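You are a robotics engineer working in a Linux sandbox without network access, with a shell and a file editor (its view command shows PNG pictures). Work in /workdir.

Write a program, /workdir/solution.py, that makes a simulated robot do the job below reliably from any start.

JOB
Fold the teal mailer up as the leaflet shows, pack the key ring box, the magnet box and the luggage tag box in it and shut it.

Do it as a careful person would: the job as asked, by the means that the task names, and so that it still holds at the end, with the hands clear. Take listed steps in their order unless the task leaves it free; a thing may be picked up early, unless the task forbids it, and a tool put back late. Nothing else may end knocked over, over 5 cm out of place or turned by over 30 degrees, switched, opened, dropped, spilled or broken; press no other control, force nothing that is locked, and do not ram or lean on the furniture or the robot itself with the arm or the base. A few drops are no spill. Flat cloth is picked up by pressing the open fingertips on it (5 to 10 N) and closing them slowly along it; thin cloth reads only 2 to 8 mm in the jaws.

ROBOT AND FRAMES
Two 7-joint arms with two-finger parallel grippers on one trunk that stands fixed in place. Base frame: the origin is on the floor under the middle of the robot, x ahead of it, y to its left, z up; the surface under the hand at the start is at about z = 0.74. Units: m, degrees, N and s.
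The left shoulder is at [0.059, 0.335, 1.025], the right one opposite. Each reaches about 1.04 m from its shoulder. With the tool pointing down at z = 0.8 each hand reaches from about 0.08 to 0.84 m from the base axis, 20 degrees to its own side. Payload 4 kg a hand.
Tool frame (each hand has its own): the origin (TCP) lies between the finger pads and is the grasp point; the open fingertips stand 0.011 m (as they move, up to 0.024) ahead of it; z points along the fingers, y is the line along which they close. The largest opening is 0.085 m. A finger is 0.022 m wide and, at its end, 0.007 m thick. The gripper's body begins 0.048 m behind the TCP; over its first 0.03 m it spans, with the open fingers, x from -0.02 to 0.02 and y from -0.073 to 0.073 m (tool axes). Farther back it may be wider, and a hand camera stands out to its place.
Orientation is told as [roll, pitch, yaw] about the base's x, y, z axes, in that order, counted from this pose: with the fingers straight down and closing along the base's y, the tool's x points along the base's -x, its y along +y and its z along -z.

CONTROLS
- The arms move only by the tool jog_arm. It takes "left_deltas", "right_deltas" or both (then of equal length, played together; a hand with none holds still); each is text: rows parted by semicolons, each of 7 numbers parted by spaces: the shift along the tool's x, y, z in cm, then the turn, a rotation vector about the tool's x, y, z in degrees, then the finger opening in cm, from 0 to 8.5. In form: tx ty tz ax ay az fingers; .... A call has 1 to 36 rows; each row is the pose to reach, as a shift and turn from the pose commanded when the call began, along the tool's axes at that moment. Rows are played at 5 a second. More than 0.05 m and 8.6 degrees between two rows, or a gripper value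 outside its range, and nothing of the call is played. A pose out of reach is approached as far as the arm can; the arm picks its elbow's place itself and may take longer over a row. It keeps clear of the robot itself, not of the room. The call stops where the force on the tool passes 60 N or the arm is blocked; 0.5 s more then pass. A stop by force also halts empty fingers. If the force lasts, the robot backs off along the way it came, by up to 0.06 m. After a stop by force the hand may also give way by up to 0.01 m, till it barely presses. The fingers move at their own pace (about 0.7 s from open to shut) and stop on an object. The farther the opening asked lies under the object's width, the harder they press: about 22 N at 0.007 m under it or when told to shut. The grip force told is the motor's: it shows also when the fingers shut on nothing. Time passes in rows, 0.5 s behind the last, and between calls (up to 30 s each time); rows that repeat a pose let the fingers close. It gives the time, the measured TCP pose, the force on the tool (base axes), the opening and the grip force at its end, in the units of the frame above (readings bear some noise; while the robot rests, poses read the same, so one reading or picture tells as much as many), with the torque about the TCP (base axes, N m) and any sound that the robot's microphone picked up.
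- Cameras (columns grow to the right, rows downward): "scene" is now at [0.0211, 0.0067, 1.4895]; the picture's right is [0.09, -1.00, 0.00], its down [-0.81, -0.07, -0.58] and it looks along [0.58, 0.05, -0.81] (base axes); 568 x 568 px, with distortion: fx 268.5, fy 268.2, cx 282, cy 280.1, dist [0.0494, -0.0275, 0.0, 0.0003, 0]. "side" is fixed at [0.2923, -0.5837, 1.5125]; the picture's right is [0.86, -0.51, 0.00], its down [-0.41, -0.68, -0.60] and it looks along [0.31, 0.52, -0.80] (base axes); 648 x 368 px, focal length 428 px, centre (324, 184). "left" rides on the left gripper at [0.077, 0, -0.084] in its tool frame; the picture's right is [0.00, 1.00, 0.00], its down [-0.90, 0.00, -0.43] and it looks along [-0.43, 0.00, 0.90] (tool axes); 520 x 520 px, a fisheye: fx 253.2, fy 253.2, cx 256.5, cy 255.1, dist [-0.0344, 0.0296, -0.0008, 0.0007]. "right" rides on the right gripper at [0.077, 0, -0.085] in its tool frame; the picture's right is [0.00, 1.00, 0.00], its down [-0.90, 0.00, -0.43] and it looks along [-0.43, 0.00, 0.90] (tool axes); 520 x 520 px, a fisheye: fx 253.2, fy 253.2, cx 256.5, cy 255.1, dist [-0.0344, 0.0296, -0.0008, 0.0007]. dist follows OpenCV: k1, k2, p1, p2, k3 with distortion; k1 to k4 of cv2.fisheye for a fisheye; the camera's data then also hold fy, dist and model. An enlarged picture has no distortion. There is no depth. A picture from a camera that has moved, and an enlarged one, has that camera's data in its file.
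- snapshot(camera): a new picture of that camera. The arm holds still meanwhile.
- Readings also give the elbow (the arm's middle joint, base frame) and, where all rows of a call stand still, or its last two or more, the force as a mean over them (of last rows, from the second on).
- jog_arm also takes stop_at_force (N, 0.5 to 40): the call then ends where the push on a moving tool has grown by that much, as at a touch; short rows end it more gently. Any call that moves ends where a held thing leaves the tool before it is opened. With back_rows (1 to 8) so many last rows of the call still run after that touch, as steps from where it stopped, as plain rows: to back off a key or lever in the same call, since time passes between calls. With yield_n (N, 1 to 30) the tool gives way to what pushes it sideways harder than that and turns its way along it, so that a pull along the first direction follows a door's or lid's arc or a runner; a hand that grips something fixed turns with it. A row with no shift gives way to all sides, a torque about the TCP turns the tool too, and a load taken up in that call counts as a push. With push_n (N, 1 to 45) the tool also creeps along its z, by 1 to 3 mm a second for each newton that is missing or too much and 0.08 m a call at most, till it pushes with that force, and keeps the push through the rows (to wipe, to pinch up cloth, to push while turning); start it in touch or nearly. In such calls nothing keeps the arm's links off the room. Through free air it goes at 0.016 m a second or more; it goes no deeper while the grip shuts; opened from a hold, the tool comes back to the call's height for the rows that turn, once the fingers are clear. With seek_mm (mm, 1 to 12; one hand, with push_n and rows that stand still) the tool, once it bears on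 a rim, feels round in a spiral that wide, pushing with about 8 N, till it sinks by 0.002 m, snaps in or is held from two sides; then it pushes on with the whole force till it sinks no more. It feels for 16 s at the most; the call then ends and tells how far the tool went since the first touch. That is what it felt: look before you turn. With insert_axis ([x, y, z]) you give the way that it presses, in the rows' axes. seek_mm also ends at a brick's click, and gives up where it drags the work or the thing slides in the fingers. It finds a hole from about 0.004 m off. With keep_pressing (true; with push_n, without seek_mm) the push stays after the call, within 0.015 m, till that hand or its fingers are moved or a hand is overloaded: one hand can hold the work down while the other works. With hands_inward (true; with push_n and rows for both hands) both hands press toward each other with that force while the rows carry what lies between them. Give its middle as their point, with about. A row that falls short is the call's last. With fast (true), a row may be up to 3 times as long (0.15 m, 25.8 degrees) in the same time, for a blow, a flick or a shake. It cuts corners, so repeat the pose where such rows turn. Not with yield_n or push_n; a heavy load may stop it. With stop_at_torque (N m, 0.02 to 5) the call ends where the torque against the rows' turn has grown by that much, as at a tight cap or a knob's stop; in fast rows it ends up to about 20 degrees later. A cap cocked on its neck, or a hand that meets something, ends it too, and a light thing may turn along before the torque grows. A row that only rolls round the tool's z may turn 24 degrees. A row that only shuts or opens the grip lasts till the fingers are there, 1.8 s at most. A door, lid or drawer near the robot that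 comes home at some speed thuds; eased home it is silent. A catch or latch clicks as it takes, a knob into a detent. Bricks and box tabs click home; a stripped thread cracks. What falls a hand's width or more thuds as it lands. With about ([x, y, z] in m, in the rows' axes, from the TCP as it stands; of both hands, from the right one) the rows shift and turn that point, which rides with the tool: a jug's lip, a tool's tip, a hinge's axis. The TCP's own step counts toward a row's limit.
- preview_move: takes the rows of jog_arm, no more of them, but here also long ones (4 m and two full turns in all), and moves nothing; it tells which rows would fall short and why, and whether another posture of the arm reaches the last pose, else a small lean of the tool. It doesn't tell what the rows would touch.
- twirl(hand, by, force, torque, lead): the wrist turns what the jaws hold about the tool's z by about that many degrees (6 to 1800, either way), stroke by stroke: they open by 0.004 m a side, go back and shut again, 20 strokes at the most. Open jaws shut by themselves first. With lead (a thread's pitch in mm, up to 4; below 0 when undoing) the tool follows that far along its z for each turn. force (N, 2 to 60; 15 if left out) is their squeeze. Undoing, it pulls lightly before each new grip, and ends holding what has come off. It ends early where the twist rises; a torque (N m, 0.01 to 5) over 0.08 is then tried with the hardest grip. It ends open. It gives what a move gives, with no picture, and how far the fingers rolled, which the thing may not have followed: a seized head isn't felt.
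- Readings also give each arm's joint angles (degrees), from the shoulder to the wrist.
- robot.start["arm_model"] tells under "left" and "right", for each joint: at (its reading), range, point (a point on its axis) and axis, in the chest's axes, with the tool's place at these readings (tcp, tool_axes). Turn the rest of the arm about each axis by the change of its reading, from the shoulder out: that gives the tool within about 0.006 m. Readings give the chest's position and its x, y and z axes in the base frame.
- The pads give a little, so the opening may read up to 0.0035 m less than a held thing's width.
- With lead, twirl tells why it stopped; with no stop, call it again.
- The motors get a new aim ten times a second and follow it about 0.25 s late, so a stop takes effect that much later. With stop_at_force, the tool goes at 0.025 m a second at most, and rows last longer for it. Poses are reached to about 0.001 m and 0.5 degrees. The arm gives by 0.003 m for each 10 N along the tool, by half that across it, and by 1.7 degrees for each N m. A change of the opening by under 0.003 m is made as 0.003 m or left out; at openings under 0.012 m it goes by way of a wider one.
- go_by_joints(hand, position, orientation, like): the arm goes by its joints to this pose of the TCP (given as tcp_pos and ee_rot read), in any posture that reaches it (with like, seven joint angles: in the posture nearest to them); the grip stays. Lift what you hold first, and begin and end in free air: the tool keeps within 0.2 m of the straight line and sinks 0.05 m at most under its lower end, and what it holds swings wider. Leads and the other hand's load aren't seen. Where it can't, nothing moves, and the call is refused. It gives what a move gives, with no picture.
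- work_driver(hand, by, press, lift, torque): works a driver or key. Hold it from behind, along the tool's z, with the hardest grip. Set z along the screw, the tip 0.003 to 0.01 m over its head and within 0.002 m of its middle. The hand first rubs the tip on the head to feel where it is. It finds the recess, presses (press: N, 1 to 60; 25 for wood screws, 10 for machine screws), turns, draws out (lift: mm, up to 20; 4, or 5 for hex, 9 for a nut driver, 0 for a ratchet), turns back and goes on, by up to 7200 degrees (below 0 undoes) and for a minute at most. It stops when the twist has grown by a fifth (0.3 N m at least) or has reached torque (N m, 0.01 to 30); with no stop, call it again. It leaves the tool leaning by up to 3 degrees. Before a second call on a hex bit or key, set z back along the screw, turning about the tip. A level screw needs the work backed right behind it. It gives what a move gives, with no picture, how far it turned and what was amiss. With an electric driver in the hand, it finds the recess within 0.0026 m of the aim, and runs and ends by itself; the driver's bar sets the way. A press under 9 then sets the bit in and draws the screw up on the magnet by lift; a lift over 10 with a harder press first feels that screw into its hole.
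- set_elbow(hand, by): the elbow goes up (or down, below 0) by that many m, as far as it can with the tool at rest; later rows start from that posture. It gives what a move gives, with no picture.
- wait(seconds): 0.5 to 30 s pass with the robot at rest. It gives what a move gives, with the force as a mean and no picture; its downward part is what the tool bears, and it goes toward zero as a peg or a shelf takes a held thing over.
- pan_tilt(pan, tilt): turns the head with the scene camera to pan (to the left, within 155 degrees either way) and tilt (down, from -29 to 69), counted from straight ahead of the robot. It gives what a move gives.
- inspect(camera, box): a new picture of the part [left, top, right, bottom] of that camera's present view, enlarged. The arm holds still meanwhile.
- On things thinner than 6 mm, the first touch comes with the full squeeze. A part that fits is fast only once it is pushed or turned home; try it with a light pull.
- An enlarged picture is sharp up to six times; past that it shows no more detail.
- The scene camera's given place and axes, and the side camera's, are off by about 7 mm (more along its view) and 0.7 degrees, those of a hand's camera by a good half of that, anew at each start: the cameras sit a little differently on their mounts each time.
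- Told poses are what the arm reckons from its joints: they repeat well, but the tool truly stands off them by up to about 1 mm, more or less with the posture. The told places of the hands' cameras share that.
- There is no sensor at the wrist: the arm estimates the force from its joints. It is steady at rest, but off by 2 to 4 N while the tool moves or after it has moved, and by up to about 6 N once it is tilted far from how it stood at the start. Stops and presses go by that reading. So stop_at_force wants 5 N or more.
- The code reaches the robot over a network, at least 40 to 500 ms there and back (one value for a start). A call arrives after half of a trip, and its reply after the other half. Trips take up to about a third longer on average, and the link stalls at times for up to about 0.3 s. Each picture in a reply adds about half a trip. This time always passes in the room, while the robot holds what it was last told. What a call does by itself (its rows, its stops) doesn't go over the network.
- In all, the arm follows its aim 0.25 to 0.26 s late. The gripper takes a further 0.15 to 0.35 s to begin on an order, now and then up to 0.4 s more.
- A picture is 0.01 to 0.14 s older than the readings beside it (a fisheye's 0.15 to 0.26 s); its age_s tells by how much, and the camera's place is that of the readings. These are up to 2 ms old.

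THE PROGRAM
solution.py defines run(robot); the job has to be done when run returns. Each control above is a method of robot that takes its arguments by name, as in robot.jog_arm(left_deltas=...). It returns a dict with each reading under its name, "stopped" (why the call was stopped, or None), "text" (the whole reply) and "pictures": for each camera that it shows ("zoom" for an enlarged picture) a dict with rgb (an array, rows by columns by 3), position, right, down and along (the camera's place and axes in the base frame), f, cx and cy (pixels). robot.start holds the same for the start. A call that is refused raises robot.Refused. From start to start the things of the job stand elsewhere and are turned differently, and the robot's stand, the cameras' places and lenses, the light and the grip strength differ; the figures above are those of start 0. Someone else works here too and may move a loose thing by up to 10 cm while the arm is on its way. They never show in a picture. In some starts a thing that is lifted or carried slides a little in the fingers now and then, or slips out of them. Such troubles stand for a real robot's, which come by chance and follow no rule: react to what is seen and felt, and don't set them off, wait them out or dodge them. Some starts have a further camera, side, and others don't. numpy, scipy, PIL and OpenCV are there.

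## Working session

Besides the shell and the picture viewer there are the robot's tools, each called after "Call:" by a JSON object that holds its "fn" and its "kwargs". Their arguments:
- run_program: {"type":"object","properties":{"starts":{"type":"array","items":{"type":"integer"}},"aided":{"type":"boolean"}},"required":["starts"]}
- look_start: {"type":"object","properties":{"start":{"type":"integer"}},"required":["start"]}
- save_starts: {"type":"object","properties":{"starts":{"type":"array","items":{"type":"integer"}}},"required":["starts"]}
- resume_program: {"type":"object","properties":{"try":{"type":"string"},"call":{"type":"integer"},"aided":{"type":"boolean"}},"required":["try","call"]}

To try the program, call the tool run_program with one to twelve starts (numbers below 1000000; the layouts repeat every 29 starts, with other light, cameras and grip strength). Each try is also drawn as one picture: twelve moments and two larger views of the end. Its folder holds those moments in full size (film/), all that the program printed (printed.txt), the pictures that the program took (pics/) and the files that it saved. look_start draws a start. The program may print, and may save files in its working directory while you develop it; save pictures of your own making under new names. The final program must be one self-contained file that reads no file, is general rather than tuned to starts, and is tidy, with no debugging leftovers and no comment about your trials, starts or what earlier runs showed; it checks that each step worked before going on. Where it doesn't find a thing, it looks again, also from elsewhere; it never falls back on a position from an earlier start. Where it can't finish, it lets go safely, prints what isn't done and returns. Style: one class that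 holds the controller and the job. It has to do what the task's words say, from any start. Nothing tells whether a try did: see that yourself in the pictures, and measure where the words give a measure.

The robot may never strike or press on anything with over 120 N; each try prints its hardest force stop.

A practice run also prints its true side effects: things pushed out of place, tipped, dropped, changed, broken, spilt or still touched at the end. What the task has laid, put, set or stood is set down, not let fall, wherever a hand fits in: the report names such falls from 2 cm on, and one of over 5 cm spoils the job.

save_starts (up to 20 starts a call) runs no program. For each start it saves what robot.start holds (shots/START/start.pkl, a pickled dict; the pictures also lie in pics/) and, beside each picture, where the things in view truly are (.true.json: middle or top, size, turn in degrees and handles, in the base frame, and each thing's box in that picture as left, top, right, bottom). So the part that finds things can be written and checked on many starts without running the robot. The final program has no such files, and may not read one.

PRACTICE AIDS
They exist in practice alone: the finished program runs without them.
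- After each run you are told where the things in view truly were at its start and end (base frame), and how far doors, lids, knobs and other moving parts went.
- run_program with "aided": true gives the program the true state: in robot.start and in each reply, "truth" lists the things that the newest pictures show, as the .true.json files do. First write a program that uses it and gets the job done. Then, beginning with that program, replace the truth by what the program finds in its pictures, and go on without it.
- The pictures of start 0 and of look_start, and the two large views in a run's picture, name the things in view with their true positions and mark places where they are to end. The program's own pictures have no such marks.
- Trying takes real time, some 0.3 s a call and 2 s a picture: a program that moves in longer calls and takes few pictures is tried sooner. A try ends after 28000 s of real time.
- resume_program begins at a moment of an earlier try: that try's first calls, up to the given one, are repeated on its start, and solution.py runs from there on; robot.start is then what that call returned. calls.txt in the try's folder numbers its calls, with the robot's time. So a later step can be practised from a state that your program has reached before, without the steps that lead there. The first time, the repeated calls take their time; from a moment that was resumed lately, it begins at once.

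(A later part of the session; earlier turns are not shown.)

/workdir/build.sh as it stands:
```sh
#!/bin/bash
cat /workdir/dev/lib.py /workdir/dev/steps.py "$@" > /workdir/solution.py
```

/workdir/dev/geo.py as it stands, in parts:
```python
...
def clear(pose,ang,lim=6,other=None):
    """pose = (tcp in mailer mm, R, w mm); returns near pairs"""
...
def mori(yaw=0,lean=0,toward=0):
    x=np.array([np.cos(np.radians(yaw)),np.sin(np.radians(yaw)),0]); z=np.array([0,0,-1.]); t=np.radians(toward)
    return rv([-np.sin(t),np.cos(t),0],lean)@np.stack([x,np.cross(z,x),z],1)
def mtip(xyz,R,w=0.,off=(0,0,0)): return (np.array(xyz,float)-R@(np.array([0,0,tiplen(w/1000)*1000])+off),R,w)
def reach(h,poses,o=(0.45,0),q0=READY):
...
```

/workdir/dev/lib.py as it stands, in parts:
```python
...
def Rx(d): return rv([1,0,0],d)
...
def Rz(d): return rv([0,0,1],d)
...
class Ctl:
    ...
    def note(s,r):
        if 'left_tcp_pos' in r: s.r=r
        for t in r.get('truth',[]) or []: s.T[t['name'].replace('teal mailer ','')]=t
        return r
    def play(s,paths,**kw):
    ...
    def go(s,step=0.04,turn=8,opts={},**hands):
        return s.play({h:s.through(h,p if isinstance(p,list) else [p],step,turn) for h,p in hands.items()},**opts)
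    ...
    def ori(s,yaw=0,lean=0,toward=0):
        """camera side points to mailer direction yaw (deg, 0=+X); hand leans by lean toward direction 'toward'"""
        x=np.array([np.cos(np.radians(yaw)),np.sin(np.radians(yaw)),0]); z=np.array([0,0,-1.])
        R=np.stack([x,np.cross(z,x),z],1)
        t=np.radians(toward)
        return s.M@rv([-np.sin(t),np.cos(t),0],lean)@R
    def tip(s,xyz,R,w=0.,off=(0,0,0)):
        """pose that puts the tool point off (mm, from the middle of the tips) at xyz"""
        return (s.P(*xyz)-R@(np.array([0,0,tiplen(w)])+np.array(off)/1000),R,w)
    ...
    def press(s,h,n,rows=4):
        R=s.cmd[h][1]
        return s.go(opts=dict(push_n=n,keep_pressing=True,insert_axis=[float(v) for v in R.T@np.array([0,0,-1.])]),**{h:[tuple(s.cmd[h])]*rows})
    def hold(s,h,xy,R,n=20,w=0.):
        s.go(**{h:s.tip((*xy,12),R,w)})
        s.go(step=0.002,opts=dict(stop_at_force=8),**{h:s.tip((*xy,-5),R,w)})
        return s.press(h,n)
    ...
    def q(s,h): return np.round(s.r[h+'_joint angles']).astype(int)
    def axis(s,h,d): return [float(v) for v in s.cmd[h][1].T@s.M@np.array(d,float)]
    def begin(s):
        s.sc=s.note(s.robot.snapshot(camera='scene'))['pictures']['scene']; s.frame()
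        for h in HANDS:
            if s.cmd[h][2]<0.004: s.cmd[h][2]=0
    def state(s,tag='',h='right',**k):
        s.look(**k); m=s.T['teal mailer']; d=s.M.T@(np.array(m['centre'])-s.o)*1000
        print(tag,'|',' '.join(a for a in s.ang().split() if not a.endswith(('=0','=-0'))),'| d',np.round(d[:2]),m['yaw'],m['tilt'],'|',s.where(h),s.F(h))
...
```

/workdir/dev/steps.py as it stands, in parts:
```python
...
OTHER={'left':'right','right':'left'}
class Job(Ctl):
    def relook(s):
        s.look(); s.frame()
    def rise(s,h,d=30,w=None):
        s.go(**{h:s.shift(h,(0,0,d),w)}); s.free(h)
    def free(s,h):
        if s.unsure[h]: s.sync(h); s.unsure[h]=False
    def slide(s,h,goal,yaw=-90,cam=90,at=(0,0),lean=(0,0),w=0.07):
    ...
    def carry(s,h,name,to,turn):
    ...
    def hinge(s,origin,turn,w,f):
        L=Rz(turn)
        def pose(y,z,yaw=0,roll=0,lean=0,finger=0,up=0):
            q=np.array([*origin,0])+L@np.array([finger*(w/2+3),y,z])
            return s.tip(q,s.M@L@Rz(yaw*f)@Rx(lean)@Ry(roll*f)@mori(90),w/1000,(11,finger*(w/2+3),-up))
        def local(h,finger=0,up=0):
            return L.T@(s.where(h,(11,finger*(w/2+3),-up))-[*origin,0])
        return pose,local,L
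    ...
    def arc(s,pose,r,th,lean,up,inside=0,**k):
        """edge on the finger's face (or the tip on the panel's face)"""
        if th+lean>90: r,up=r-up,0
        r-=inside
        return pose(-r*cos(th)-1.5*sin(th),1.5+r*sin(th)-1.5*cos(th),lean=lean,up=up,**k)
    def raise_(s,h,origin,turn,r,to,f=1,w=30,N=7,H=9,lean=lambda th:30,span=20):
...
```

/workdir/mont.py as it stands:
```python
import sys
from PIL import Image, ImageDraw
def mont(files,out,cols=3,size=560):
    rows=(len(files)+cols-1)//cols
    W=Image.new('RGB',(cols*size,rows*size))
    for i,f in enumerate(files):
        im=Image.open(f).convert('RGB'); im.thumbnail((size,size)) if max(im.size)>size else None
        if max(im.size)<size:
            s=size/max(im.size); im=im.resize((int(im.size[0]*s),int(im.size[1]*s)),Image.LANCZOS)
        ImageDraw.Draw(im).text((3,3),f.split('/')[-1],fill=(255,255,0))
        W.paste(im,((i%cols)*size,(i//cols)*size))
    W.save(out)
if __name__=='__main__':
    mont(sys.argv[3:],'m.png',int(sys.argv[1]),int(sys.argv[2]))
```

```bash
cd /workdir; cat > dev/e8.py <<'E'
def run(robot):
    c=Job(robot); c.begin(); c.cmd['right'][2]=0.04
    c.o=np.array([0.447,-0.048,0.74])
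    RL=c.ori(180,20,180)
    c.go(left=[c.tip((-100,0,110),c.ori(135,20,180),0.07),c.tip((-172,0,60),RL,0.07)])
    c.hold('left',(-172,0),RL,n=35,w=0.07); c.relook(); c.state('held')
    c.go(right=[c.tip((100,-100,160),c.ori(90),0.0),c.tip((120,100,220),c.ori(180),0.),c.tip((-20,290,140),c.ori(-90),0.)])
    pose,_,_=c.hinge((-30,51.5),180,0,1); lean=lambda th:np.clip((th-20)/4,0,25)
    rows=[c.arc(pose,218.8,th,lean(th),15) for th in range(14,123,4)]
    c.go(right=[c.arc(pose,226,14,0,15)]+rows[:4]); c.state('up'); print(c.q('right'))
    c.go(right=rows[4:12]); c.state('up')
    c.go(right=rows[12:]); c.state('up')
    down=[c.arc(pose,r,122,25,0) for r in (190,55)]
    over=[c.arc(pose,55,th,25-(th-122)*0.4,0) for th in range(122,159,4)]
    c.go(right=down,step=0.015); c.go(right=over,step=0.004); c.state('over')
    c.note(robot.wait(seconds=5)); c.state('held')
    c.note(robot.wait(seconds=5)); c.state('held')
    c.go(right=over[::-2]+down[::-1]+rows[:10:-1]+[c.tip((-30,160,230),c.ori(-90))],step=0.02); c.state('rel'); c.relook()
    c.go(right=[c.tip((150,100,260),c.ori(-90)),c.tip((150,-60,220),c.ori(-90)),c.tip((-35,-130,90),c.ori(-90))])
    pose0,_,_=c.hinge((-35,-51.5),0,0,1)
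    def pose(y,z,lean=0,up=0): return c.tip((-35,-51.5+y,z),c.M@Rx(lean)@mori(-90),0,(-11,0,-up))
    rows=[c.arc(pose,63.2,th,6,10) for th in range(22,159,4)]
    c.go(right=[c.arc(pose,70,22,6,10)]+rows[:22],step=0.01); c.state('up')
    c.go(right=rows[22:],step=0.004); c.state('over')
    c.note(robot.wait(seconds=5)); c.state('held')
    c.note(robot.wait(seconds=5)); c.state('held')
    c.go(right=rows[:8:-2]+[c.tip((-35,-130,90),c.ori(-90))],step=0.02); c.rise('left',60); c.state('rel')
E
./build.sh dev/e8.py
cat > dev/ear.py <<'E'
from geo import *
from scipy.spatial.transform import Slerp
def sin(d): return np.sin(np.radians(d))
def cos(d): return np.cos(np.radians(d))
TIPS=np.array([(a,b,0) for a in(-11,11) for b in(-6.3,6.3)]+[(a,b,-8) for a in(-8,8) for b in(-13,13)])
def ear(t,e,keys,r=31):
    k=np.array(keys,float); cam,lx,ly=[np.interp(e,k[:,0],k[:,i]) for i in (1,2,3)]
    R=mori(cam,np.hypot(lx,ly),np.degrees(np.arctan2(ly,lx)))
    d=np.array([cos(e),-t*sin(e),0]); n=np.array([sin(e),t*cos(e),0]); c=TIPS@R.T
    p=np.array([95,51.5*t,0])+r*d+(1.5-(c@n).min())*n; p[2]=7-c[:,2].min()
    return mtip(p,R)
if __name__=='__main__':
  H=mtip((-30,-5,4),mori(-90,13,205))
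  print('hold',clear(H,dict(fw=90,bw=90,lfe=90,lbe=90),10),reach('left',[mtip((-200,0,200),mori(0)),H],(0.45,0)))
  for t,n,keys in [(1,'rbe',[(-65,240,18,32),(-30,210,40,22),(0,190,50,0),(45,200,48,-10),(90,235,38,-16),(130,260,28,-20),(170,270,22,-22)]),
                 (-1,'rfe',[(-65,60,5,-15),(0,110,10,-12),(90,190,18,0),(130,230,22,3),(170,262,20,3)])]:
    P=[mtip((200,0,200),mori(150))]
    for e in (-65,-40,-15,0,15,30,50,70,90,110,130,150,160):
        p=ear(t,e,keys); P.append(p); a=dict(fw=88,bw=90,rfe=-30,rbe=90); a[n]=e
        print(n,e,{k:v for k,v in clear(p,a,8,H).items() if k not in('pad:'+n,'sup:'+n,'table','pad:floor','pad:row','sup:row','sup:floor')})
    for o in [(0.45,0),(0.40,0)]: print([(int(q[3]),int(q[5]),int(q[6]),float(e)) for q,e in reach('right',P,o)][1::2])
E
cd dev; python3 ear.py
```

```text
hold {'pad:floor': -0.9, 'sup:floor': 4.8, 'cpl:lfe': 2.8, 'table': 1.7} [(array([-19,  29, -56,  98,  26,  67,  47]), np.float64(0.0)), (array([ -1,  56, -55, 110,  70,  39,  87]), np.float64(0.0))]
rbe -65 {'lnk:rbe': 1.3, 'fol:rbe': 0.9}
rbe -40 {'lnk:rbe': 2.6, 'fol:rbe': 2.0}
rbe -15 {'lnk:rbe': 4.5, 'fol:rbe': 3.8}
rbe 0 {'lnk:rbe': 6.1, 'fol:rbe': 5.7}
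rbe 15 {}
rbe 30 {}
rbe 50 {}
rbe 70 {'cpl:rlw': 5.7, 'drv:rlw': 6.4}
rbe 90 {}
rbe 110 {}
rbe 130 {}
rbe 150 {}
rbe 160 {'block:rlw': 7.7}
[(50, 92, 115, 0.0), (89, 49, 90, 0.0), (107, 25, 86, 0.0), (119, 7, 88, 0.2), (129, -18, 100, 0.1), (131, -25, 120, 0.0), (129, -22, 125, 0.0)]
[(66, 83, 109, 0.1), (100, 42, 88, 0.0), (117, 18, 85, 0.0), (129, -3, 88, 0.0), (138, -28, 108, 0.0), (140, -32, 128, 0.0), (138, -28, 133, 0.0)]
rfe -65 {'lnk:rfe': -2.9, 'fol:rfe': -2.4}
rfe -40 {'lnk:rfe': -1.8, 'fol:rfe': -1.5}
rfe -15 {'lnk:rfe': -0.7, 'fol:rfe': 1.2}
rfe 0 {'lnk:rfe': 0.2, 'fol:rfe': 2.7}
rfe 15 {'lnk:rfe': 0.2, 'fol:rfe': 3.2}
rfe 30 {'lnk:rfe': 0.6, 'fol:rfe': 3.9}
rfe 50 {'lnk:rfe': 1.6, 'fol:rfe': 5.2}
rfe 70 {'lnk:rfe': 3.2, 'fol:rfe': 7.0}
rfe 90 {'lnk:rfe': 5.2, 'cpl:rlw': 5.1, 'drv:rlw': 4.1}
rfe 110 {'sup:rbe': 7.1, 'fol:rbe': 7.0, 'cpl:rbe': 5.7, 'lnk:rfe': 6.5, 'cpl:rlw': 2.9, 'drv:rlw': 4.4}
rfe 130 {'sup:rbe': 6.7, 'lnk:rbe': 3.3, 'fol:rbe': 1.8, 'cpl:rbe': 6.0, 'lnk:rfe': 6.3}
rfe 150 {'lnk:fw': 6.9, 'lnk:rfe': 3.3, 'fol:rfe': 7.6}
rfe 160 {'lnk:fw': 3.7, 'fol:fw': 7.4, 'lnk:rfe': 1.4, 'fol:rfe': 5.8, 'hand': 26.9}
[(134, -1, -94, 0.0), (136, -5, -71, 0.0), (132, 1, -59, 0.1), (125, 21, -21, 0.0), (116, 36, 23, 0.0), (113, 44, 62, 0.0), (113, 48, 80, 0.2)]
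[(141, -6, -102, 0.0), (143, -13, -71, 0.2), (141, -13, -59, 0.0), (134, -14, -59, 0.1), (127, -23, -42, 0.0), (123, -22, -10, 0.0), (123, -19, 3, 0.0)]
```

Call:
{"fn": "resume_program", "kwargs": {"try": "024_start8", "call": 71, "aided": true}}

```text
start 8: the program crashed; ended at 117 s after 8 calls; force stops 0; side effects: gift mailer left inner is still touched; picture: runs/025_start8/film.png
truly, at the start (base frame, m): teal mailer middle [0.459, 0.048, 0.741], turned -89.0 degrees; key ring box middle [0.623, 0.255, 0.748], turned -148.0 degrees; teal mailer inside top [0.463, 0.048, 0.743], turned -89.0 degrees; magnet box middle [0.521, -0.246, 0.748], turned -138.0 degrees; luggage tag box middle [0.626, 0.408, 0.748], turned 128.0 degrees; teal mailer right back ear middle [0.543, -0.068, 0.741], turned to 0.0 degrees (shut 90.0, open 0.0); teal mailer right wall top middle [0.462, -0.117, 0.741], turned to -0.0 degrees (shut 90.0, open 0.0); teal mailer right outer wall middle [0.461, -0.082, 0.741], turned to -0.0 degrees (shut 90.0, open 0.0); teal mailer right inner wall middle [0.463, -0.151, 0.741], turned to -0.0 degrees (shut 90.0, open 0.0); teal mailer right lid wing middle [0.625, -0.059, 0.741], turned to 0.0 degrees (shut 90.0, open 0.0); teal mailer back wall middle [0.542, 0.049, 0.741], turned to -0.0 degrees (shut 90.0, open 0.0); teal mailer right front ear middle [0.38, -0.071, 0.741], turned to -0.0 degrees (shut 90.0, open 0.0); teal mailer lid middle [0.623, 0.051, 0.741], turned to -0.0 degrees (shut 90.0, open 0.0); teal mailer front wall middle [0.376, 0.046, 0.741], turned to 0.0 degrees (shut 90.0, open 0.0); teal mailer left inner wall middle [0.455, 0.247, 0.741], turned to -0.0 degrees (shut 90.0, open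 0.0); teal mailer tuck flap middle [0.701, 0.052, 0.741], turned to -0.0 degrees (shut 90.0, open 0.0)
truly, at the end (base frame, m): teal mailer middle [0.443, -0.048, 0.742], turned -88.0 degrees; key ring box middle [0.623, 0.255, 0.748], turned -148.0 degrees; teal mailer inside top [0.447, -0.048, 0.743], turned -88.0 degrees; magnet box middle [0.45, -0.501, 0.748], turned -180.0 degrees; luggage tag box middle [0.626, 0.408, 0.748], turned 128.0 degrees; teal mailer left wall top middle [0.437, 0.116, 0.741], turned to -0.4 degrees (shut 90.0, open 0.0); teal mailer left inner wall middle [0.436, 0.15, 0.741], turned to 0.5 degrees (shut 90.0, open 0.0); teal mailer left outer wall middle [0.438, 0.082, 0.742], turned to -0.0 degrees (shut 90.0, open 0.0); teal mailer left back ear middle [0.518, 0.072, 0.752], turned to 0.2 degrees (shut 90.0, open 0.0); teal mailer left front ear middle [0.364, 0.066, 0.761], turned to 0.0 degrees (shut 90.0, open 0.0); teal mailer tuck flap middle [0.673, -0.039, 0.809], turned to -0.0 degrees (shut 90.0, open 0.0); teal mailer left lid wing middle [0.596, 0.068, 0.781], turned to 0.1 degrees (shut 90.0, open 0.0); teal mailer lid middle [0.6, -0.042, 0.781], turned to -0.3 degrees (shut 90.0, open 0.0); teal mailer back wall middle [0.524, -0.045, 0.753], turned to 20.8 degrees (shut 90.0, open 0.0); teal mailer front wall middle [0.368, -0.051, 0.761], turned to 39.3 degrees (shut 90.0, open 0.0); teal mailer right lid wing middle [0.605, -0.152, 0.781], turned to 0.0 degrees (shut 90.0, open 0.0)
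truly, parts that move: teal mailer right back ear turns from 90 (shut) to 0 (open) degrees: 0 at the start, 0 to 0 on the way, 0 at the end; teal mailer right wall top turns from 90 (shut) to 0 (open) degrees: -0 at the start, -0 to -0 on the way, -0 at the end; teal mailer right outer wall turns from 90 (shut) to 0 (open) degrees: -0 at the start, -0 to 1.1 on the way, 0.1 at the end; teal mailer right inner wall turns from 90 (shut) to 0 (open) degrees: -0 at the start, -0 to -0 on the way, -0 at the end; teal mailer right lid wing turns from 90 (shut) to 0 (open) degrees: 0 at the start, 0 to 0 on the way, 0 at the end; teal mailer back wall turns from 90 (shut) to 0 (open) degrees: -0 at the start, -0 to 60.3 on the way, 20.8 at the end; teal mailer right front ear turns from 90 (shut) to 0 (open) degrees: -0 at the start, -0 to -0 on the way, 0 at the end; teal mailer lid turns from 90 (shut) to 0 (open) degrees: -0 at the start, -0.3 to 0.3 on the way, -0.3 at the end
held | bw=21 fw=39 | d [0. 0.] -88.0 0 | [  -1.8 -132.8   52. ] [-0.7 -1.  -1.6]
SHORT right 34 12 [ 23  74 -53   5  52 102 144] [-0.3 -0.5 -1.2] nts allow a turn about the tool's z of: [320.0, -30.0]
chest position: [-0.0004, -0.0, 1.0248]
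chest axes: [[1.0, 0.0, 0.0006], [0.0, 1.0, 0.0001], [-0.0006, -0.0001, 1.0]]
head pan, tilt: [0.3, 55.0]
Traceback (most recent call last):
  File "solution.py", line 191, in run
    c.go(right=[c.tip((100,-100,160),c.ori(90),0.0),c.tip((120,100,220),c.ori(180),0.),c.tip((-20,290,140),c.ori(-90),0.)])
    ~~~~^^^^^^^^^^^^^^^^^^^^^^^^^^^^^^^^^^^^^^^^^^^^^^^^^^^^^^^^^^^^^^^^^^^^^^^^^^^^^^^^^^^^^^^^^^^^^^^^^^^^^^^^^^^^^^^^^^^
  File "solution.py", line 62, in go
    return s.play({h:s.through(h,p if isinstance(p,list) else [p],step,turn) for h,p in hands.items()},**opts)
           ~~~~~~^^^^^^^^^^^^^^^^^^^^^^^^^^^^^^^^^^^^^^^^^^^^^^^^^^^^^^^^^^^^^^^^^^^^^^^^^^^^^^^^^^^^^^^^^^^^^
  File "solution.py", line 51, in play
    print('SHORT',h,round(e),round(a),s.q(h),s.F(h),r['text'][-200:]); raise RuntimeError('short')
                                                                       ^^^^^^^^^^^^^^^^^^^^^^^^^^^
RuntimeError: short
```

```bash
cd /workdir; cat >> dev/steps.py <<'E'
    def drag(s,h,goal,yaw=-90,n=15):
        for k in range(3):
            s.relook(); now=np.degrees(np.arctan2(s.M[1,0],s.M[0,0])); d=np.r_[goal,0.74]-s.o; a=(yaw-now+180)%360-180
            if np.linalg.norm(d)<0.008 and abs(a)<2.5: break
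            p,R,w=s.cmd[h]; m=int(max(np.linalg.norm(d)/0.008,abs(a)/3))+2
            rows=[(s.o+d*t+Rz(a*t)@(p-s.o),Rz(a*t)@R,w) for t in np.linspace(0,1,m+1)[1:]]
            s.play({h:rows},push_n=n,keep_pressing=True,insert_axis=s.axis(h,(0,0,-1)))
    def crease(s):
        RL=s.ori(90,30,180)
        s.go(left=s.tip((-20,83,50),RL),right=[s.tip((200,-60,120),s.ori(90),0.04),s.tip((0,-140,80),s.ori(90),0.04)])
        s.hold('left',(-20,83),RL,n=30); s.relook()
        pose,rows=s.raise_('right',(0,51.5),0,166.2,68,f=1,w=40,N=6,H=12,lean=lambda th:np.clip((th-10)/3,0,15))
        s.go(right=rows); s.state('back creased')
        s.go(right=rows[::-1][:14]+[s.tip((0,-150,60),s.ori(90),0.04)]); s.free('right')
        s.rise('left',50)
        s.go(left=[s.tip((-20,40,100),RL),s.tip((-15,0,60),RL)])
        s.hold('left',(-15,0),RL,n=35); s.relook()
        pose,rows=s.raise_('right',(0,-51.5),0,63.2,80,f=1,w=40,N=8,H=9,lean=lambda th:8)
        s.go(right=rows); s.state('front creased')
        s.go(right=s.tip((0,-135,50),s.ori(90),0.04)); s.free('right'); s.rise('left',60)
    def overfold(s):
        RL=s.ori(180,15,180)
        s.go(left=[s.tip((-100,0,110),s.ori(135,20,180),0.07),s.tip((-172,0,60),RL,0.07)])
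        s.hold('left',(-172,0),RL,n=35,w=0.07); s.relook(); s.state('held')
        s.go(right=[s.tip((100,-100,160),s.ori(90),0.0),s.tip((120,100,180),s.ori(180),0.),s.tip((30,200,160),s.ori(-110),0.),s.tip((-30,275,125),s.ori(-90),0.)])
        pose,_,_=s.hinge((-30,51.5),180,0,1); lean=lambda th:np.clip((th-20)/4,0,25)
        rows=[s.arc(pose,218.8,th,lean(th),15) for th in range(14,123,4)]
        s.go(right=[s.arc(pose,224,14,0,15)]+rows[:4]); s.state('up'); print(s.q('right'))
        s.go(right=rows[4:]); s.state('up')
        down=[s.arc(pose,r,122,25,0) for r in (190,55)]
        over=[s.arc(pose,55,th,25-(th-122)*0.4,0) for th in range(122,159,4)]
        s.go(right=down,step=0.015); s.go(right=over,step=0.004); s.state('over')
        s.note(s.robot.wait(seconds=5)); s.state('held')
        s.note(s.robot.wait(seconds=5)); s.state('held')
        s.go(right=over[::-2]+down[::-1]+rows[:12:-1]+[s.tip((-30,140,235),s.ori(-90))],step=0.02); s.state('rel'); s.relook()
        s.go(right=[s.tip((150,140,260),s.ori(-90)),s.tip((150,-60,220),s.ori(-90)),s.tip((-35,-130,90),s.ori(-90))])
        def pose(y,z,lean=0,up=0): return s.tip((-35,-51.5+y,z),s.M@Rx(lean)@mori(-90),0,(-11,0,-up))
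        rows=[s.arc(pose,63.2,th,6,10) for th in range(22,159,4)]
        s.go(right=[s.arc(pose,70,22,6,10)]+rows[:22],step=0.01); s.state('up')
        s.go(right=rows[22:],step=0.004); s.state('over')
        s.note(s.robot.wait(seconds=5)); s.state('held')
        s.note(s.robot.wait(seconds=5)); s.state('held')
        s.go(right=rows[:8:-2]+[s.tip((-35,-130,90),s.ori(-90))],step=0.02); s.state('rel')
    def sided(s,h,xyz,cam,lx=0,ly=0,w=0.,off=(0,0,0)):
        """pose given for the right hand on the right side, mirrored for the left"""
        g=1 if h=='right' else -1
        return s.tip((xyz[0]*g,xyz[1],xyz[2]),s.ori(90-(90-cam)*g,np.hypot(lx,ly),np.degrees(np.arctan2(ly,lx*g))),w/1000,(off[0],off[1]*g,off[2]))
    def earpose(s,h,t,e):
        k=np.array({1:[(0,190,50,0),(45,200,48,-10),(90,235,38,-16),(130,260,28,-20),(170,270,22,-22)],
                   -1:[(0,170,35,0),(90,190,22,0),(130,230,22,3),(170,262,20,3)]}[t],float)
        cam,lx,ly=[np.interp(e,k[:,0],k[:,i]) for i in (1,2,3)]
        c=np.array([(a,b,0) for a in(-11,11) for b in(-6.3,6.3)]+[(a,b,-8) for a in(-8,8) for b in(-13,13)])@mori(cam,np.hypot(lx,ly),np.degrees(np.arctan2(ly,lx))).T
        a=max(e,0); d=np.array([cos(a),-t*sin(a),0]); n=np.array([sin(a),t*cos(a),0])
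        p=np.array([95,51.5*t,0])+31*d+(1.5-(c@n).min())*n; p[2]=7-c[:,2].min()
        if e<0: p+=[-46.5*(1-cos(e))*0.8,-t*46.5*sin(e),0]
        return s.sided(h,p,cam,lx,ly)
    def ears(s,h):
        o=OTHER[h]
        s.go(**{h:[s.sided(h,(200,-60,180),200,20,0)],o:[s.sided(o,(150,-60,160),230,13,0),s.sided(o,(30,-8,130),270,12,-6)]})
        p=s.sided(o,(30,-8,12),270,12,-6); s.go(**{o:p})
        s.go(step=0.002,opts=dict(stop_at_force=8),**{o:s.sided(o,(30,-8,-5),270,12,-6)}); s.press(o,30)
        for t in (1,-1):
            s.relook()
            rows=[s.earpose(h,t,e) for e in range(-60,169,6)]
            up=lambda p,z:(p[0]+[0,0,z/1000],p[1],p[2])
            out=lambda p,x:(p[0]+s.M@[x/1000*(1 if h=='right' else -1),t*0.01,0.03],p[1],p[2])
            s.go(**{h:[up(out(rows[0],70),80),out(rows[0],40),rows[0]]}); s.state('at ear',h)
            s.go(step=0.008,**{h:rows[:26]}); s.state('90',h)
            s.go(step=0.008,**{h:rows[26:]}); s.state('over',h); print(s.q(h))
            s.note(s.robot.wait(seconds=6)); s.state('held',h)
            s.go(step=0.012,**{h:rows[:19:-1]+[s.sided(h,(170,0,40),200,40,0)]}); s.state('rel',h)
        s.rise(o,130)
E
cat > dev/e9.py <<'E'
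def run(robot):
    c=Job(robot); c.begin()
    c.carry('right','magnet box',(0.45,-0.52),0)
    c.slide('left',(0.40,-0.12)); c.state('slid')
    c.crease(); c.overfold(); c.drag('left',(0.48,0)); c.rise('left',100); c.state('moved')
E
./build.sh dev/e9.py
```

```text
(no output)
```

Call:
{"fn": "resume_program", "kwargs": {"try": "016_start8", "call": 2, "aided": true}}

```text
start 8: the program ran to its end; ended at 188 s after 93 calls; force stops 0; side effects: none; picture: runs/026_start8/film.png
truly, at the start (base frame, m): teal mailer middle [0.459, 0.048, 0.741], turned -89.0 degrees; key ring box middle [0.623, 0.255, 0.748], turned -148.0 degrees; teal mailer inside top [0.463, 0.048, 0.743], turned -89.0 degrees; magnet box middle [0.521, -0.246, 0.748], turned -138.0 degrees; luggage tag box middle [0.626, 0.408, 0.748], turned 128.0 degrees; teal mailer right back ear middle [0.543, -0.068, 0.741], turned to 0.0 degrees (shut 90.0, open 0.0); teal mailer right wall top middle [0.462, -0.117, 0.741], turned to -0.0 degrees (shut 90.0, open 0.0); teal mailer right outer wall middle [0.461, -0.082, 0.741], turned to -0.0 degrees (shut 90.0, open 0.0); teal mailer right inner wall middle [0.463, -0.151, 0.741], turned to -0.0 degrees (shut 90.0, open 0.0); teal mailer right lid wing middle [0.625, -0.059, 0.741], turned to 0.0 degrees (shut 90.0, open 0.0); teal mailer back wall middle [0.542, 0.049, 0.741], turned to -0.0 degrees (shut 90.0, open 0.0); teal mailer right front ear middle [0.38, -0.071, 0.741], turned to -0.0 degrees (shut 90.0, open 0.0); teal mailer lid middle [0.623, 0.051, 0.741], turned to -0.0 degrees (shut 90.0, open 0.0); teal mailer front wall middle [0.376, 0.046, 0.741], turned to 0.0 degrees (shut 90.0, open 0.0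); teal mailer left inner wall middle [0.455, 0.247, 0.741], turned to -0.0 degrees (shut 90.0, open 0.0); teal mailer tuck flap middle [0.701, 0.052, 0.741], turned to -0.0 degrees (shut 90.0, open 0.0)
truly, at the end (base frame, m): teal mailer middle [0.478, 0.002, 0.741], turned -91.0 degrees; key ring box middle [0.623, 0.255, 0.748], turned -148.0 degrees; teal mailer inside top [0.482, 0.002, 0.743], turned -91.0 degrees; magnet box middle [0.449, -0.52, 0.748], turned 180.0 degrees; luggage tag box middle [0.626, 0.408, 0.748], turned 128.0 degrees; teal mailer left lid wing middle [0.541, 0.111, 0.854], turned to 0.1 degrees (shut 90.0, open 0.0); teal mailer left inner wall middle [0.482, 0.201, 0.742], turned to 0.0 degrees (shut 90.0, open 0.0); teal mailer left wall top middle [0.482, 0.167, 0.742], turned to -0.0 degrees (shut 90.0, open 0.0); teal mailer left front ear middle [0.42, 0.119, 0.772], turned to -24.9 degrees (shut 90.0, open 0.0); teal mailer left outer wall middle [0.481, 0.132, 0.742], turned to 0.0 degrees (shut 90.0, open 0.0); teal mailer left back ear middle [0.544, 0.116, 0.771], turned to -25.1 degrees (shut 90.0, open 0.0); teal mailer right front ear middle [0.415, -0.112, 0.772], turned to -24.9 degrees (shut 90.0, open 0.0); teal mailer front wall middle [0.427, 0.003, 0.773], turned to 90.9 degrees (shut 90.0, open 0.0); teal mailer lid middle [0.538, 0.001, 0.854], turned to 0.7 degrees (shut 90.0, open 0.0); teal mailer tuck flap middle [0.543, 0.001, 0.932], turned to 1.2 degrees (shut 90.0, open 0.0); teal mailer back wall middle [0.532, 0.001, 0.773], turned to 85.3 degrees (shut 90.0, open 0.0)
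truly, parts that move: teal mailer right back ear turns from 90 (shut) to 0 (open) degrees: 0 at the start, -50.8 to 0.4 on the way, -50.8 at the end; teal mailer right wall top turns from 90 (shut) to 0 (open) degrees: -0 at the start, -0 to -0 on the way, 0 at the end; teal mailer right outer wall turns from 90 (shut) to 0 (open) degrees: -0 at the start, -0 to 1.1 on the way, 0 at the end; teal mailer right inner wall turns from 90 (shut) to 0 (open) degrees: -0 at the start, -0 to -0 on the way, -0 at the end; teal mailer right lid wing turns from 90 (shut) to 0 (open) degrees: 0 at the start, 0 to 0.3 on the way, 0.3 at the end; teal mailer back wall turns from 90 (shut) to 0 (open) degrees: -0 at the start, -0 to 154.1 on the way, 85.3 at the end; teal mailer right front ear turns from 90 (shut) to 0 (open) degrees: -0 at the start, -48.9 to -0 on the way, -24.9 at the end; teal mailer lid turns from 90 (shut) to 0 (open) degrees: -0 at the start, -0.1 to 8.4 on the way, 0.7 at the end
grip 0.0541 20.3
slid |  | d [0. 0.] -87.0 0 | [403.9  29.4 104.6] [0.7 0.3 0.4]
dy 3.7
back creased | bw=66 fw=7 lbe=-2 low=3 | d [ 3. 35.] -86.0 66 | [ -0.7 -13.6 142.5] [-1.9  0.9 -1.9]
dy 4.4
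front creased | bw=25 fw=83 | d [2. 4.] -87.0 0 | [ -0.6 -66.   50.8] [-4.7 -0.7 -4.7]
held | bw=25 fw=40 | d [0. 0.] -89.0 0 | [   1.9 -137.8   51.6] [ 0.1 -0.2 -1.2]
up | bw=26 fw=40 | d [0. 0.] -89.0 0 | [-29.9 260.2  79.5] [ 1.1 -0.4 -0.4]
[  5  70 -61  46  55  86 137]
up | bw=116 fw=40 l=8 tf=2 | d [0. 0.] -89.0 0 | [-30.4 -45.5 169.4] [ 0.3  0.7 -0.1]
over | bw=144 fw=40 lbe=-12 l=1 rbe=-12 tf=1 | d [0. 0.] -89.0 0 | [-30.8  19.5  32.2] [10.4 -1.2 21.6]
held | bw=151 fw=40 lbe=-38 l=1 rbe=-38 tf=1 | d [0. 0.] -89.0 0 | [-30.5  15.1  26.4] [ 5.2 -0.6 11.8]
held | bw=154 fw=40 lbe=-51 l=1 rbe=-51 tf=1 | d [0. 0.] -89.0 0 | [-30.7  14.   23.9] [4.2 0.2 7.2]
rel | bw=92 fw=40 lbe=-25 l=2 rbe=-51 tf=1 | d [0. 0.] -89.0 0 | [-29.1 140.5 232.5] [-1.4 -1.1 -2.2]
up | bw=92 fw=105 lbe=-25 liw=1 l=2 rbe=-51 tf=1 | d [0. 0.] -89.0 0 | [-34.3 -49.6  51.6] [-4.4  0.   0.6]
over | bw=92 fw=145 lbe=-25 lfe=-14 l=2 rbe=-51 rfe=-14 tf=1 | d [0. 2.] -88.0 0 | [-34.1 -17.8  31.5] [-14.7  -5.2  23.8]
held | bw=92 fw=152 lbe=-25 lfe=-42 l=2 rbe=-51 rfe=-42 tf=1 | d [0. 2.] -88.0 0 | [-34.2 -14.   25.6] [-7.  -3.2  9.8]
held | bw=92 fw=154 lbe=-25 lfe=-49 l=2 rbe=-51 rfe=-49 tf=1 | d [0. 2.] -88.0 0 | [-34.3 -13.2  24.4] [-5.3 -2.6  7. ]
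rel | bw=92 fw=91 lbe=-25 lfe=-25 l=2 rbe=-51 rfe=-25 tf=1 | d [0. 2.] -88.0 0 | [ -34.6 -129.    90.5] [-1.1 -1.1 -2.1]
moved | bw=85 fw=91 lbe=-25 lfe=-25 l=1 rbe=-51 rfe=-25 tf=1 | d [-7.  8.] -91.0 0 | [  95.4 -186.8   90.2] [ 0.4  0.3 -0.3]
```

```bash
cd /workdir; tail -2 runs/026_start8/calls.txt; cat > dev/e10.py <<'E'
def run(robot):
    c=Job(robot); c.begin(); c.cmd['left'][2]=0.07
    c.go(left=c.sided('left',(172,0,140),90,0,0),right=c.sided('right',(170,-130,140),220,0,0))
    c.go(left=c.sided('left',(172,0,160),170,10,0))
    c.ears('right'); c.state('done')
E
./build.sh dev/e10.py
```

```text
94 187.5 s jog_arm
95 187.6 s inspect
```

Call:
{"fn": "resume_program", "kwargs": {"try": "026_start8", "call": 95, "aided": true}}

```text
start 8: the program ran to its end; ended at 258 s after 31 calls; force stops 0; side effects: none; picture: runs/027_start8/film.png
truly, at the start (base frame, m): teal mailer middle [0.459, 0.048, 0.741], turned -89.0 degrees; key ring box middle [0.623, 0.255, 0.748], turned -148.0 degrees; teal mailer inside top [0.463, 0.048, 0.743], turned -89.0 degrees; magnet box middle [0.521, -0.246, 0.748], turned -138.0 degrees; luggage tag box middle [0.626, 0.408, 0.748], turned 128.0 degrees; teal mailer right back ear middle [0.543, -0.068, 0.741], turned to 0.0 degrees (shut 90.0, open 0.0); teal mailer right wall top middle [0.462, -0.117, 0.741], turned to -0.0 degrees (shut 90.0, open 0.0); teal mailer right outer wall middle [0.461, -0.082, 0.741], turned to -0.0 degrees (shut 90.0, open 0.0); teal mailer right inner wall middle [0.463, -0.151, 0.741], turned to -0.0 degrees (shut 90.0, open 0.0); teal mailer right lid wing middle [0.625, -0.059, 0.741], turned to 0.0 degrees (shut 90.0, open 0.0); teal mailer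 back wall middle [0.542, 0.049, 0.741], turned to -0.0 degrees (shut 90.0, open 0.0); teal mailer right front ear middle [0.38, -0.071, 0.741], turned to -0.0 degrees (shut 90.0, open 0.0); teal mailer lid middle [0.623, 0.051, 0.741], turned to -0.0 degrees (shut 90.0, open 0.0); teal mailer front wall middle [0.376, 0.046, 0.741], turned to 0.0 degrees (shut 90.0, open 0.0); teal mailer left inner wall middle [0.455, 0.247, 0.741], turned to -0.0 degrees (shut 90.0, open 0.0); teal mailer tuck flap middle [0.701, 0.052, 0.741], turned to -0.0 degrees (shut 90.0, open 0.0)
truly, at the end (base frame, m): teal mailer middle [0.478, 0.002, 0.741], turned -91.0 degrees; key ring box middle [0.623, 0.255, 0.748], turned -148.0 degrees; teal mailer inside top [0.482, 0.002, 0.743], turned -91.0 degrees; magnet box middle [0.449, -0.52, 0.748], turned 180.0 degrees; luggage tag box middle [0.626, 0.408, 0.748], turned 128.0 degrees; teal mailer right inner wall middle [0.474, -0.197, 0.742], turned to -0.0 degrees (shut 90.0, open 0.0); teal mailer right wall top middle [0.475, -0.163, 0.742], turned to 0.0 degrees (shut 90.0, open 0.0); teal mailer right outer wall middle [0.476, -0.128, 0.742], turned to 0.0 degrees (shut 90.0, open 0.0); teal mailer lid middle [0.547, 0.001, 0.853], turned to 0.6 degrees (shut 90.0, open 0.0); teal mailer right back ear middle [0.51, -0.091, 0.775], turned to 95.7 degrees (shut 90.0, open 0.0); teal mailer right front ear middle [0.445, -0.088, 0.773], turned to 100.1 degrees (shut 90.0, open 0.0); teal mailer tuck flap middle [0.559, 0.001, 0.93], turned to 1.1 degrees (shut 90.0, open 0.0); teal mailer left lid wing middle [0.549, 0.111, 0.853], turned to 0.1 degrees (shut 90.0, open 0.0); teal mailer right lid wing middle [0.546, -0.109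, 0.853], turned to -1.0 degrees (shut 90.0, open 0.0); teal mailer front wall middle [0.424, 0.003, 0.773], turned to 85.2 degrees (shut 90.0, open 0.0); teal mailer back wall middle [0.535, 0.001, 0.773], turned to 80.6 degrees (shut 90.0, open 0.0)
truly, parts that move: teal mailer right back ear turns from 90 (shut) to 0 (open) degrees: 0 at the start, -50.8 to 161.6 on the way, 95.7 at the end; teal mailer right wall top turns from 90 (shut) to 0 (open) degrees: -0 at the start, -0 to -0 on the way, 0 at the end; teal mailer right outer wall turns from 90 (shut) to 0 (open) degrees: -0 at the start, -0 to 1.1 on the way, 0 at the end; teal mailer right inner wall turns from 90 (shut) to 0 (open) degrees: -0 at the start, -0 to -0 on the way, -0 at the end; teal mailer right lid wing turns from 90 (shut) to 0 (open) degrees: 0 at the start, -1 to 0.3 on the way, -1 at the end; teal mailer back wall turns from 90 (shut) to 0 (open) degrees: -0 at the start, -0 to 154.1 on the way, 80.6 at the end; teal mailer right front ear turns from 90 (shut) to 0 (open) degrees: -0 at the start, -48.9 to 171.8 on the way, 100.1 at the end; teal mailer lid turns from 90 (shut) to 0 (open) degrees: -0 at the start, -0.1 to 8.4 on the way, 0.6 at the end
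at ear | bw=85 fw=91 lbe=-25 lfe=-25 l=1 rbe=-25 rfe=-25 tf=1 | d [0. 0.] -91.0 0 | [106.6 106.3  16.1] [ 0.1 -0.4 -0.5]
90 | bw=92 fw=91 lbe=-25 lfe=-25 l=1 rbe=90 rfe=-25 rlw=-1 tf=1 | d [0. 0.] -91.0 0 | [104.8  19.4  13.7] [ 0.  -0.4  0.3]
over | bw=81 fw=91 lbe=-25 lfe=-25 l=1 rbe=162 rfe=-25 rlw=-1 tf=1 | d [0. 0.] -91.0 0 | [66.7 32.8 13.7] [-1.7  0.  -1.1]
[ 16  42 -10 124  19 -16 137]
held | bw=81 fw=91 lbe=-25 lfe=-25 l=1 rbe=161 rfe=-25 rlw=-1 tf=1 | d [0. 0.] -91.0 0 | [66.9 32.8 13.5] [-1.3 -0.6 -1. ]
rel | bw=81 fw=91 lbe=-25 lfe=-25 l=1 rbe=96 rfe=-25 rlw=-1 tf=1 | d [0. 0.] -91.0 0 | [168.9  -0.9  40.1] [ 0.2 -1.8 -0.8]
at ear | bw=81 fw=91 lbe=-25 lfe=-25 l=1 rbe=96 rfe=-25 rlw=-1 tf=1 | d [-0.  1.] -91.0 0 | [ 107.6 -108.    13.4] [-0.2  0.  -0.4]
90 | bw=81 fw=92 lbe=-25 lfe=-25 l=1 rbe=96 rfe=92 rlw=-1 tf=1 | d [-0.  1.] -91.0 0 | [106.4 -21.4  11.2] [ 0.1 -1.4 -0.3]
over | bw=81 fw=86 lbe=-25 lfe=-25 l=1 rbe=96 rfe=172 rlw=-1 tf=1 | d [-0.  1.] -91.0 0 | [ 66.1 -34.7   9.7] [ 1.3 -1.6  0. ]
[ -8  52 -45 110  33  27 118]
held | bw=81 fw=86 lbe=-25 lfe=-25 l=1 rbe=96 rfe=170 rlw=-1 tf=1 | d [1. 1.] -91.0 0 | [ 66.2 -33.7   9.7] [ 0.5 -0.4 -1.1]
rel | bw=81 fw=85 lbe=-25 lfe=-25 l=1 rbe=96 rfe=100 rlw=-1 tf=1 | d [1. 1.] -91.0 0 | [169.1  -1.5  39.4] [-0.4  0.3  0.1]
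done | bw=81 fw=85 lbe=-25 lfe=-25 l=1 rbe=96 rfe=100 rlw=-1 tf=1 | d [0. 0.] -91.0 0 | [169.   -1.4  38.9] [-0.3  0.1 -1.4]
```

```bash
cd /workdir; ls runs/027_start8/pics | tail -4; ls runs/027_start8/film; python3 mont.py 2 600 $(ls runs/027_start8/pics/*zoom.png | sed -n '3p;$p')
```

```text
153_zoom.json
153_zoom.png
156_zoom.json
156_zoom.png
00_0s.png
01_21s.png
02_42s.png
03_53s.png
04_71s.png
05_90s.png
06_114s.png
07_146s.png
08_176s.png
09_188s.png
10_230s.png
11_258s.png
```

View /workdir/m.png

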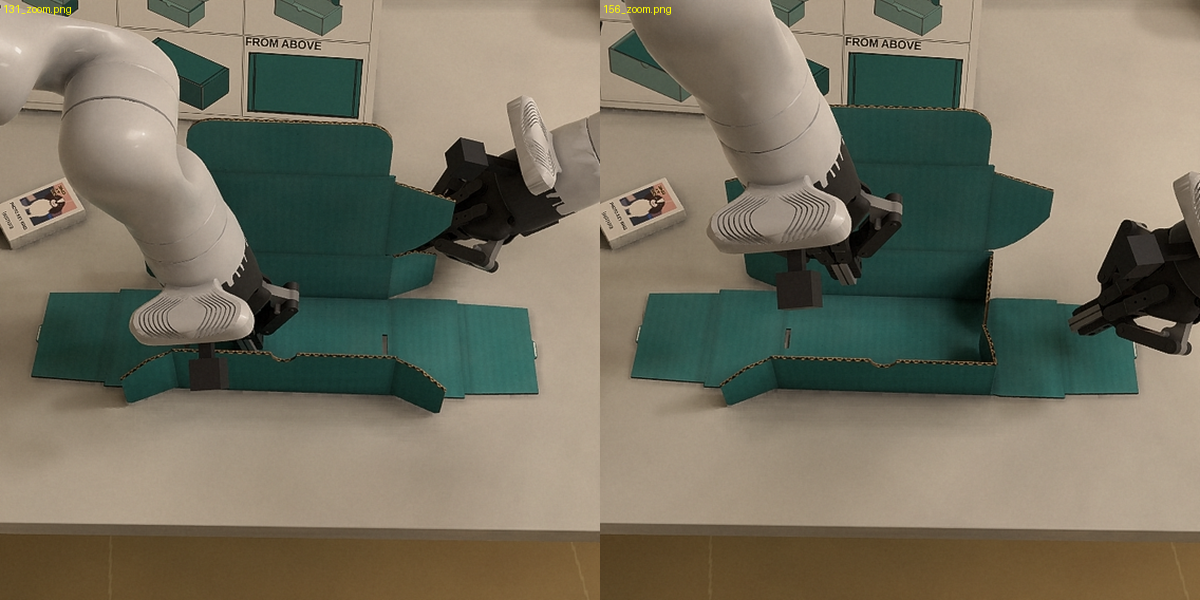

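```bash
cd /workdir; python3 - <<'E'
s=open('dev/steps.py').read()
a=s.index("    def ears(s,h):")
s=s[:a]+'''    def floorhold(s,o):
        s.go(**{o:[s.sided(o,(150,-30,150),230,13,0),s.sided(o,(26,-8,110),270,10,-6),s.sided(o,(26,-8,12),270,10,-6)]})
        s.go(step=0.002,opts=dict(stop_at_force=8),**{o:s.sided(o,(26,-8,-5),270,10,-6)}); s.press(o,30)
    def leave(s,o):
        s.go(**{o:[s.sided(o,(26,-8,110),270,10,-6),s.sided(o,(190,-30,160),230,13,0)]}); s.free(o)
    def ears(s,h):
        for t in (1,-1):
            s.relook()
            rows=[s.earpose(h,t,e) for e in range(-60,157,6)]
            up=lambda p,z:(p[0]+[0,0,z/1000],p[1],p[2])
            out=lambda p,x:(p[0]+s.M@[x/1000*(1 if h=='right' else -1),t*0.01,0.03],p[1],p[2])
            s.go(**{h:[up(out(rows[0],70),80),out(rows[0],40),rows[0]]})
            s.go(step=0.008,**{h:rows}); s.note(s.robot.wait(seconds=6)); s.state('held',h)
            s.go(step=0.012,**{h:rows[:19:-1]+[s.sided(h,(170,0,40),200,40,0)]}); s.state('rel',h)
    def sidecrease(s,h):
        g=1 if h=='right' else -1
        s.relook()
        s.go(**{h:s.sided(h,(245,0,80),180,0,0,40)})
        pose,rows=s.raise_(h,(98.2*g,0),90*g,129.8,88,f=g,w=40,N=6,H=12,lean=lambda th:20)
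        s.state('lifted',h)
        s.go(**{h:rows[:14]}); s.state('up',h)
        s.go(**{h:rows[14:]}); s.state('up',h)
        s.go(**{h:[s.sided(h,(240,0,130),180,10,0,40)]}); s.free(h); s.state('rel',h)
    def roll(s,h):
        s.relook(); w=60
        def pose(x,z,lean,w=w,face=6.3,up=0): return s.sided(h,(x,-6,z),270,lean,-4,w,(0,w/2+face,-up))
        rise=[pose(98.2+(129.8-(a+20>90)*10)*cos(a)+1.5*sin(a),1.5+(129.8-(a+20>90)*10)*sin(a),20,up=10*(a+20<=90),face=9) for a in range(22,91,4)]
        s.go(**{h:[pose(240,130,20),pose(235,50,20,up=10)]+rise}); s.state('upright',h)
        top=[pose(98.2+54*cos(a)+2*sin(a),64.6+54*sin(a)-2*cos(a),20-(a-90)/18) for a in range(90,181,6)]
        for i in (0,4,8,12): s.go(step=0.01,**{h:top[i:i+4]}); s.state('top',h)
        s.leave(OTHER[h])
        down=[]
        for a in range(0,91,6):
            r=42; x=91.4-r*cos(a)-1.5*sin(a); z=64.6-r*sin(a)+1.5*cos(a)
            down.append(pose(x,z,max(0,15-a/2),w=100.5-x,face=0))
        for i in (0,4,8,12): s.go(step=0.01,**{h:down[i:i+4]}); s.state('down',h); print(s.r[h+'_opening'])
        p=s.sided(h,(94.8,-6,24),270,0,-4,10)
        r=s.go(**{h:[(p[0],p[1],0.002)]*5}); print(r['text'][-400:] if 'click' in r['text'] else 'no click',r[h+'_opening']); s.state('pinched',h)
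        s.go(**{h:[(p[0],p[1],0.03)]*4}); s.state('open',h)
        s.go(**{h:[s.sided(h,(94.8,-6,110),270,0,-4,30),s.sided(h,(190,-30,160),230,13,0)]}); s.state('out',h)
'''
open('dev/steps.py','w').write(s)
E
cat > dev/e11.py <<'E'
def run(robot):
    c=Job(robot); c.begin()
    c.leave('left'); c.floorhold('right'); c.ears('left'); c.sidecrease('left'); c.roll('left')
E
./build.sh dev/e11.py; tail -1 runs/027_start8/calls.txt
```

```text
126 258.0 s inspect
```

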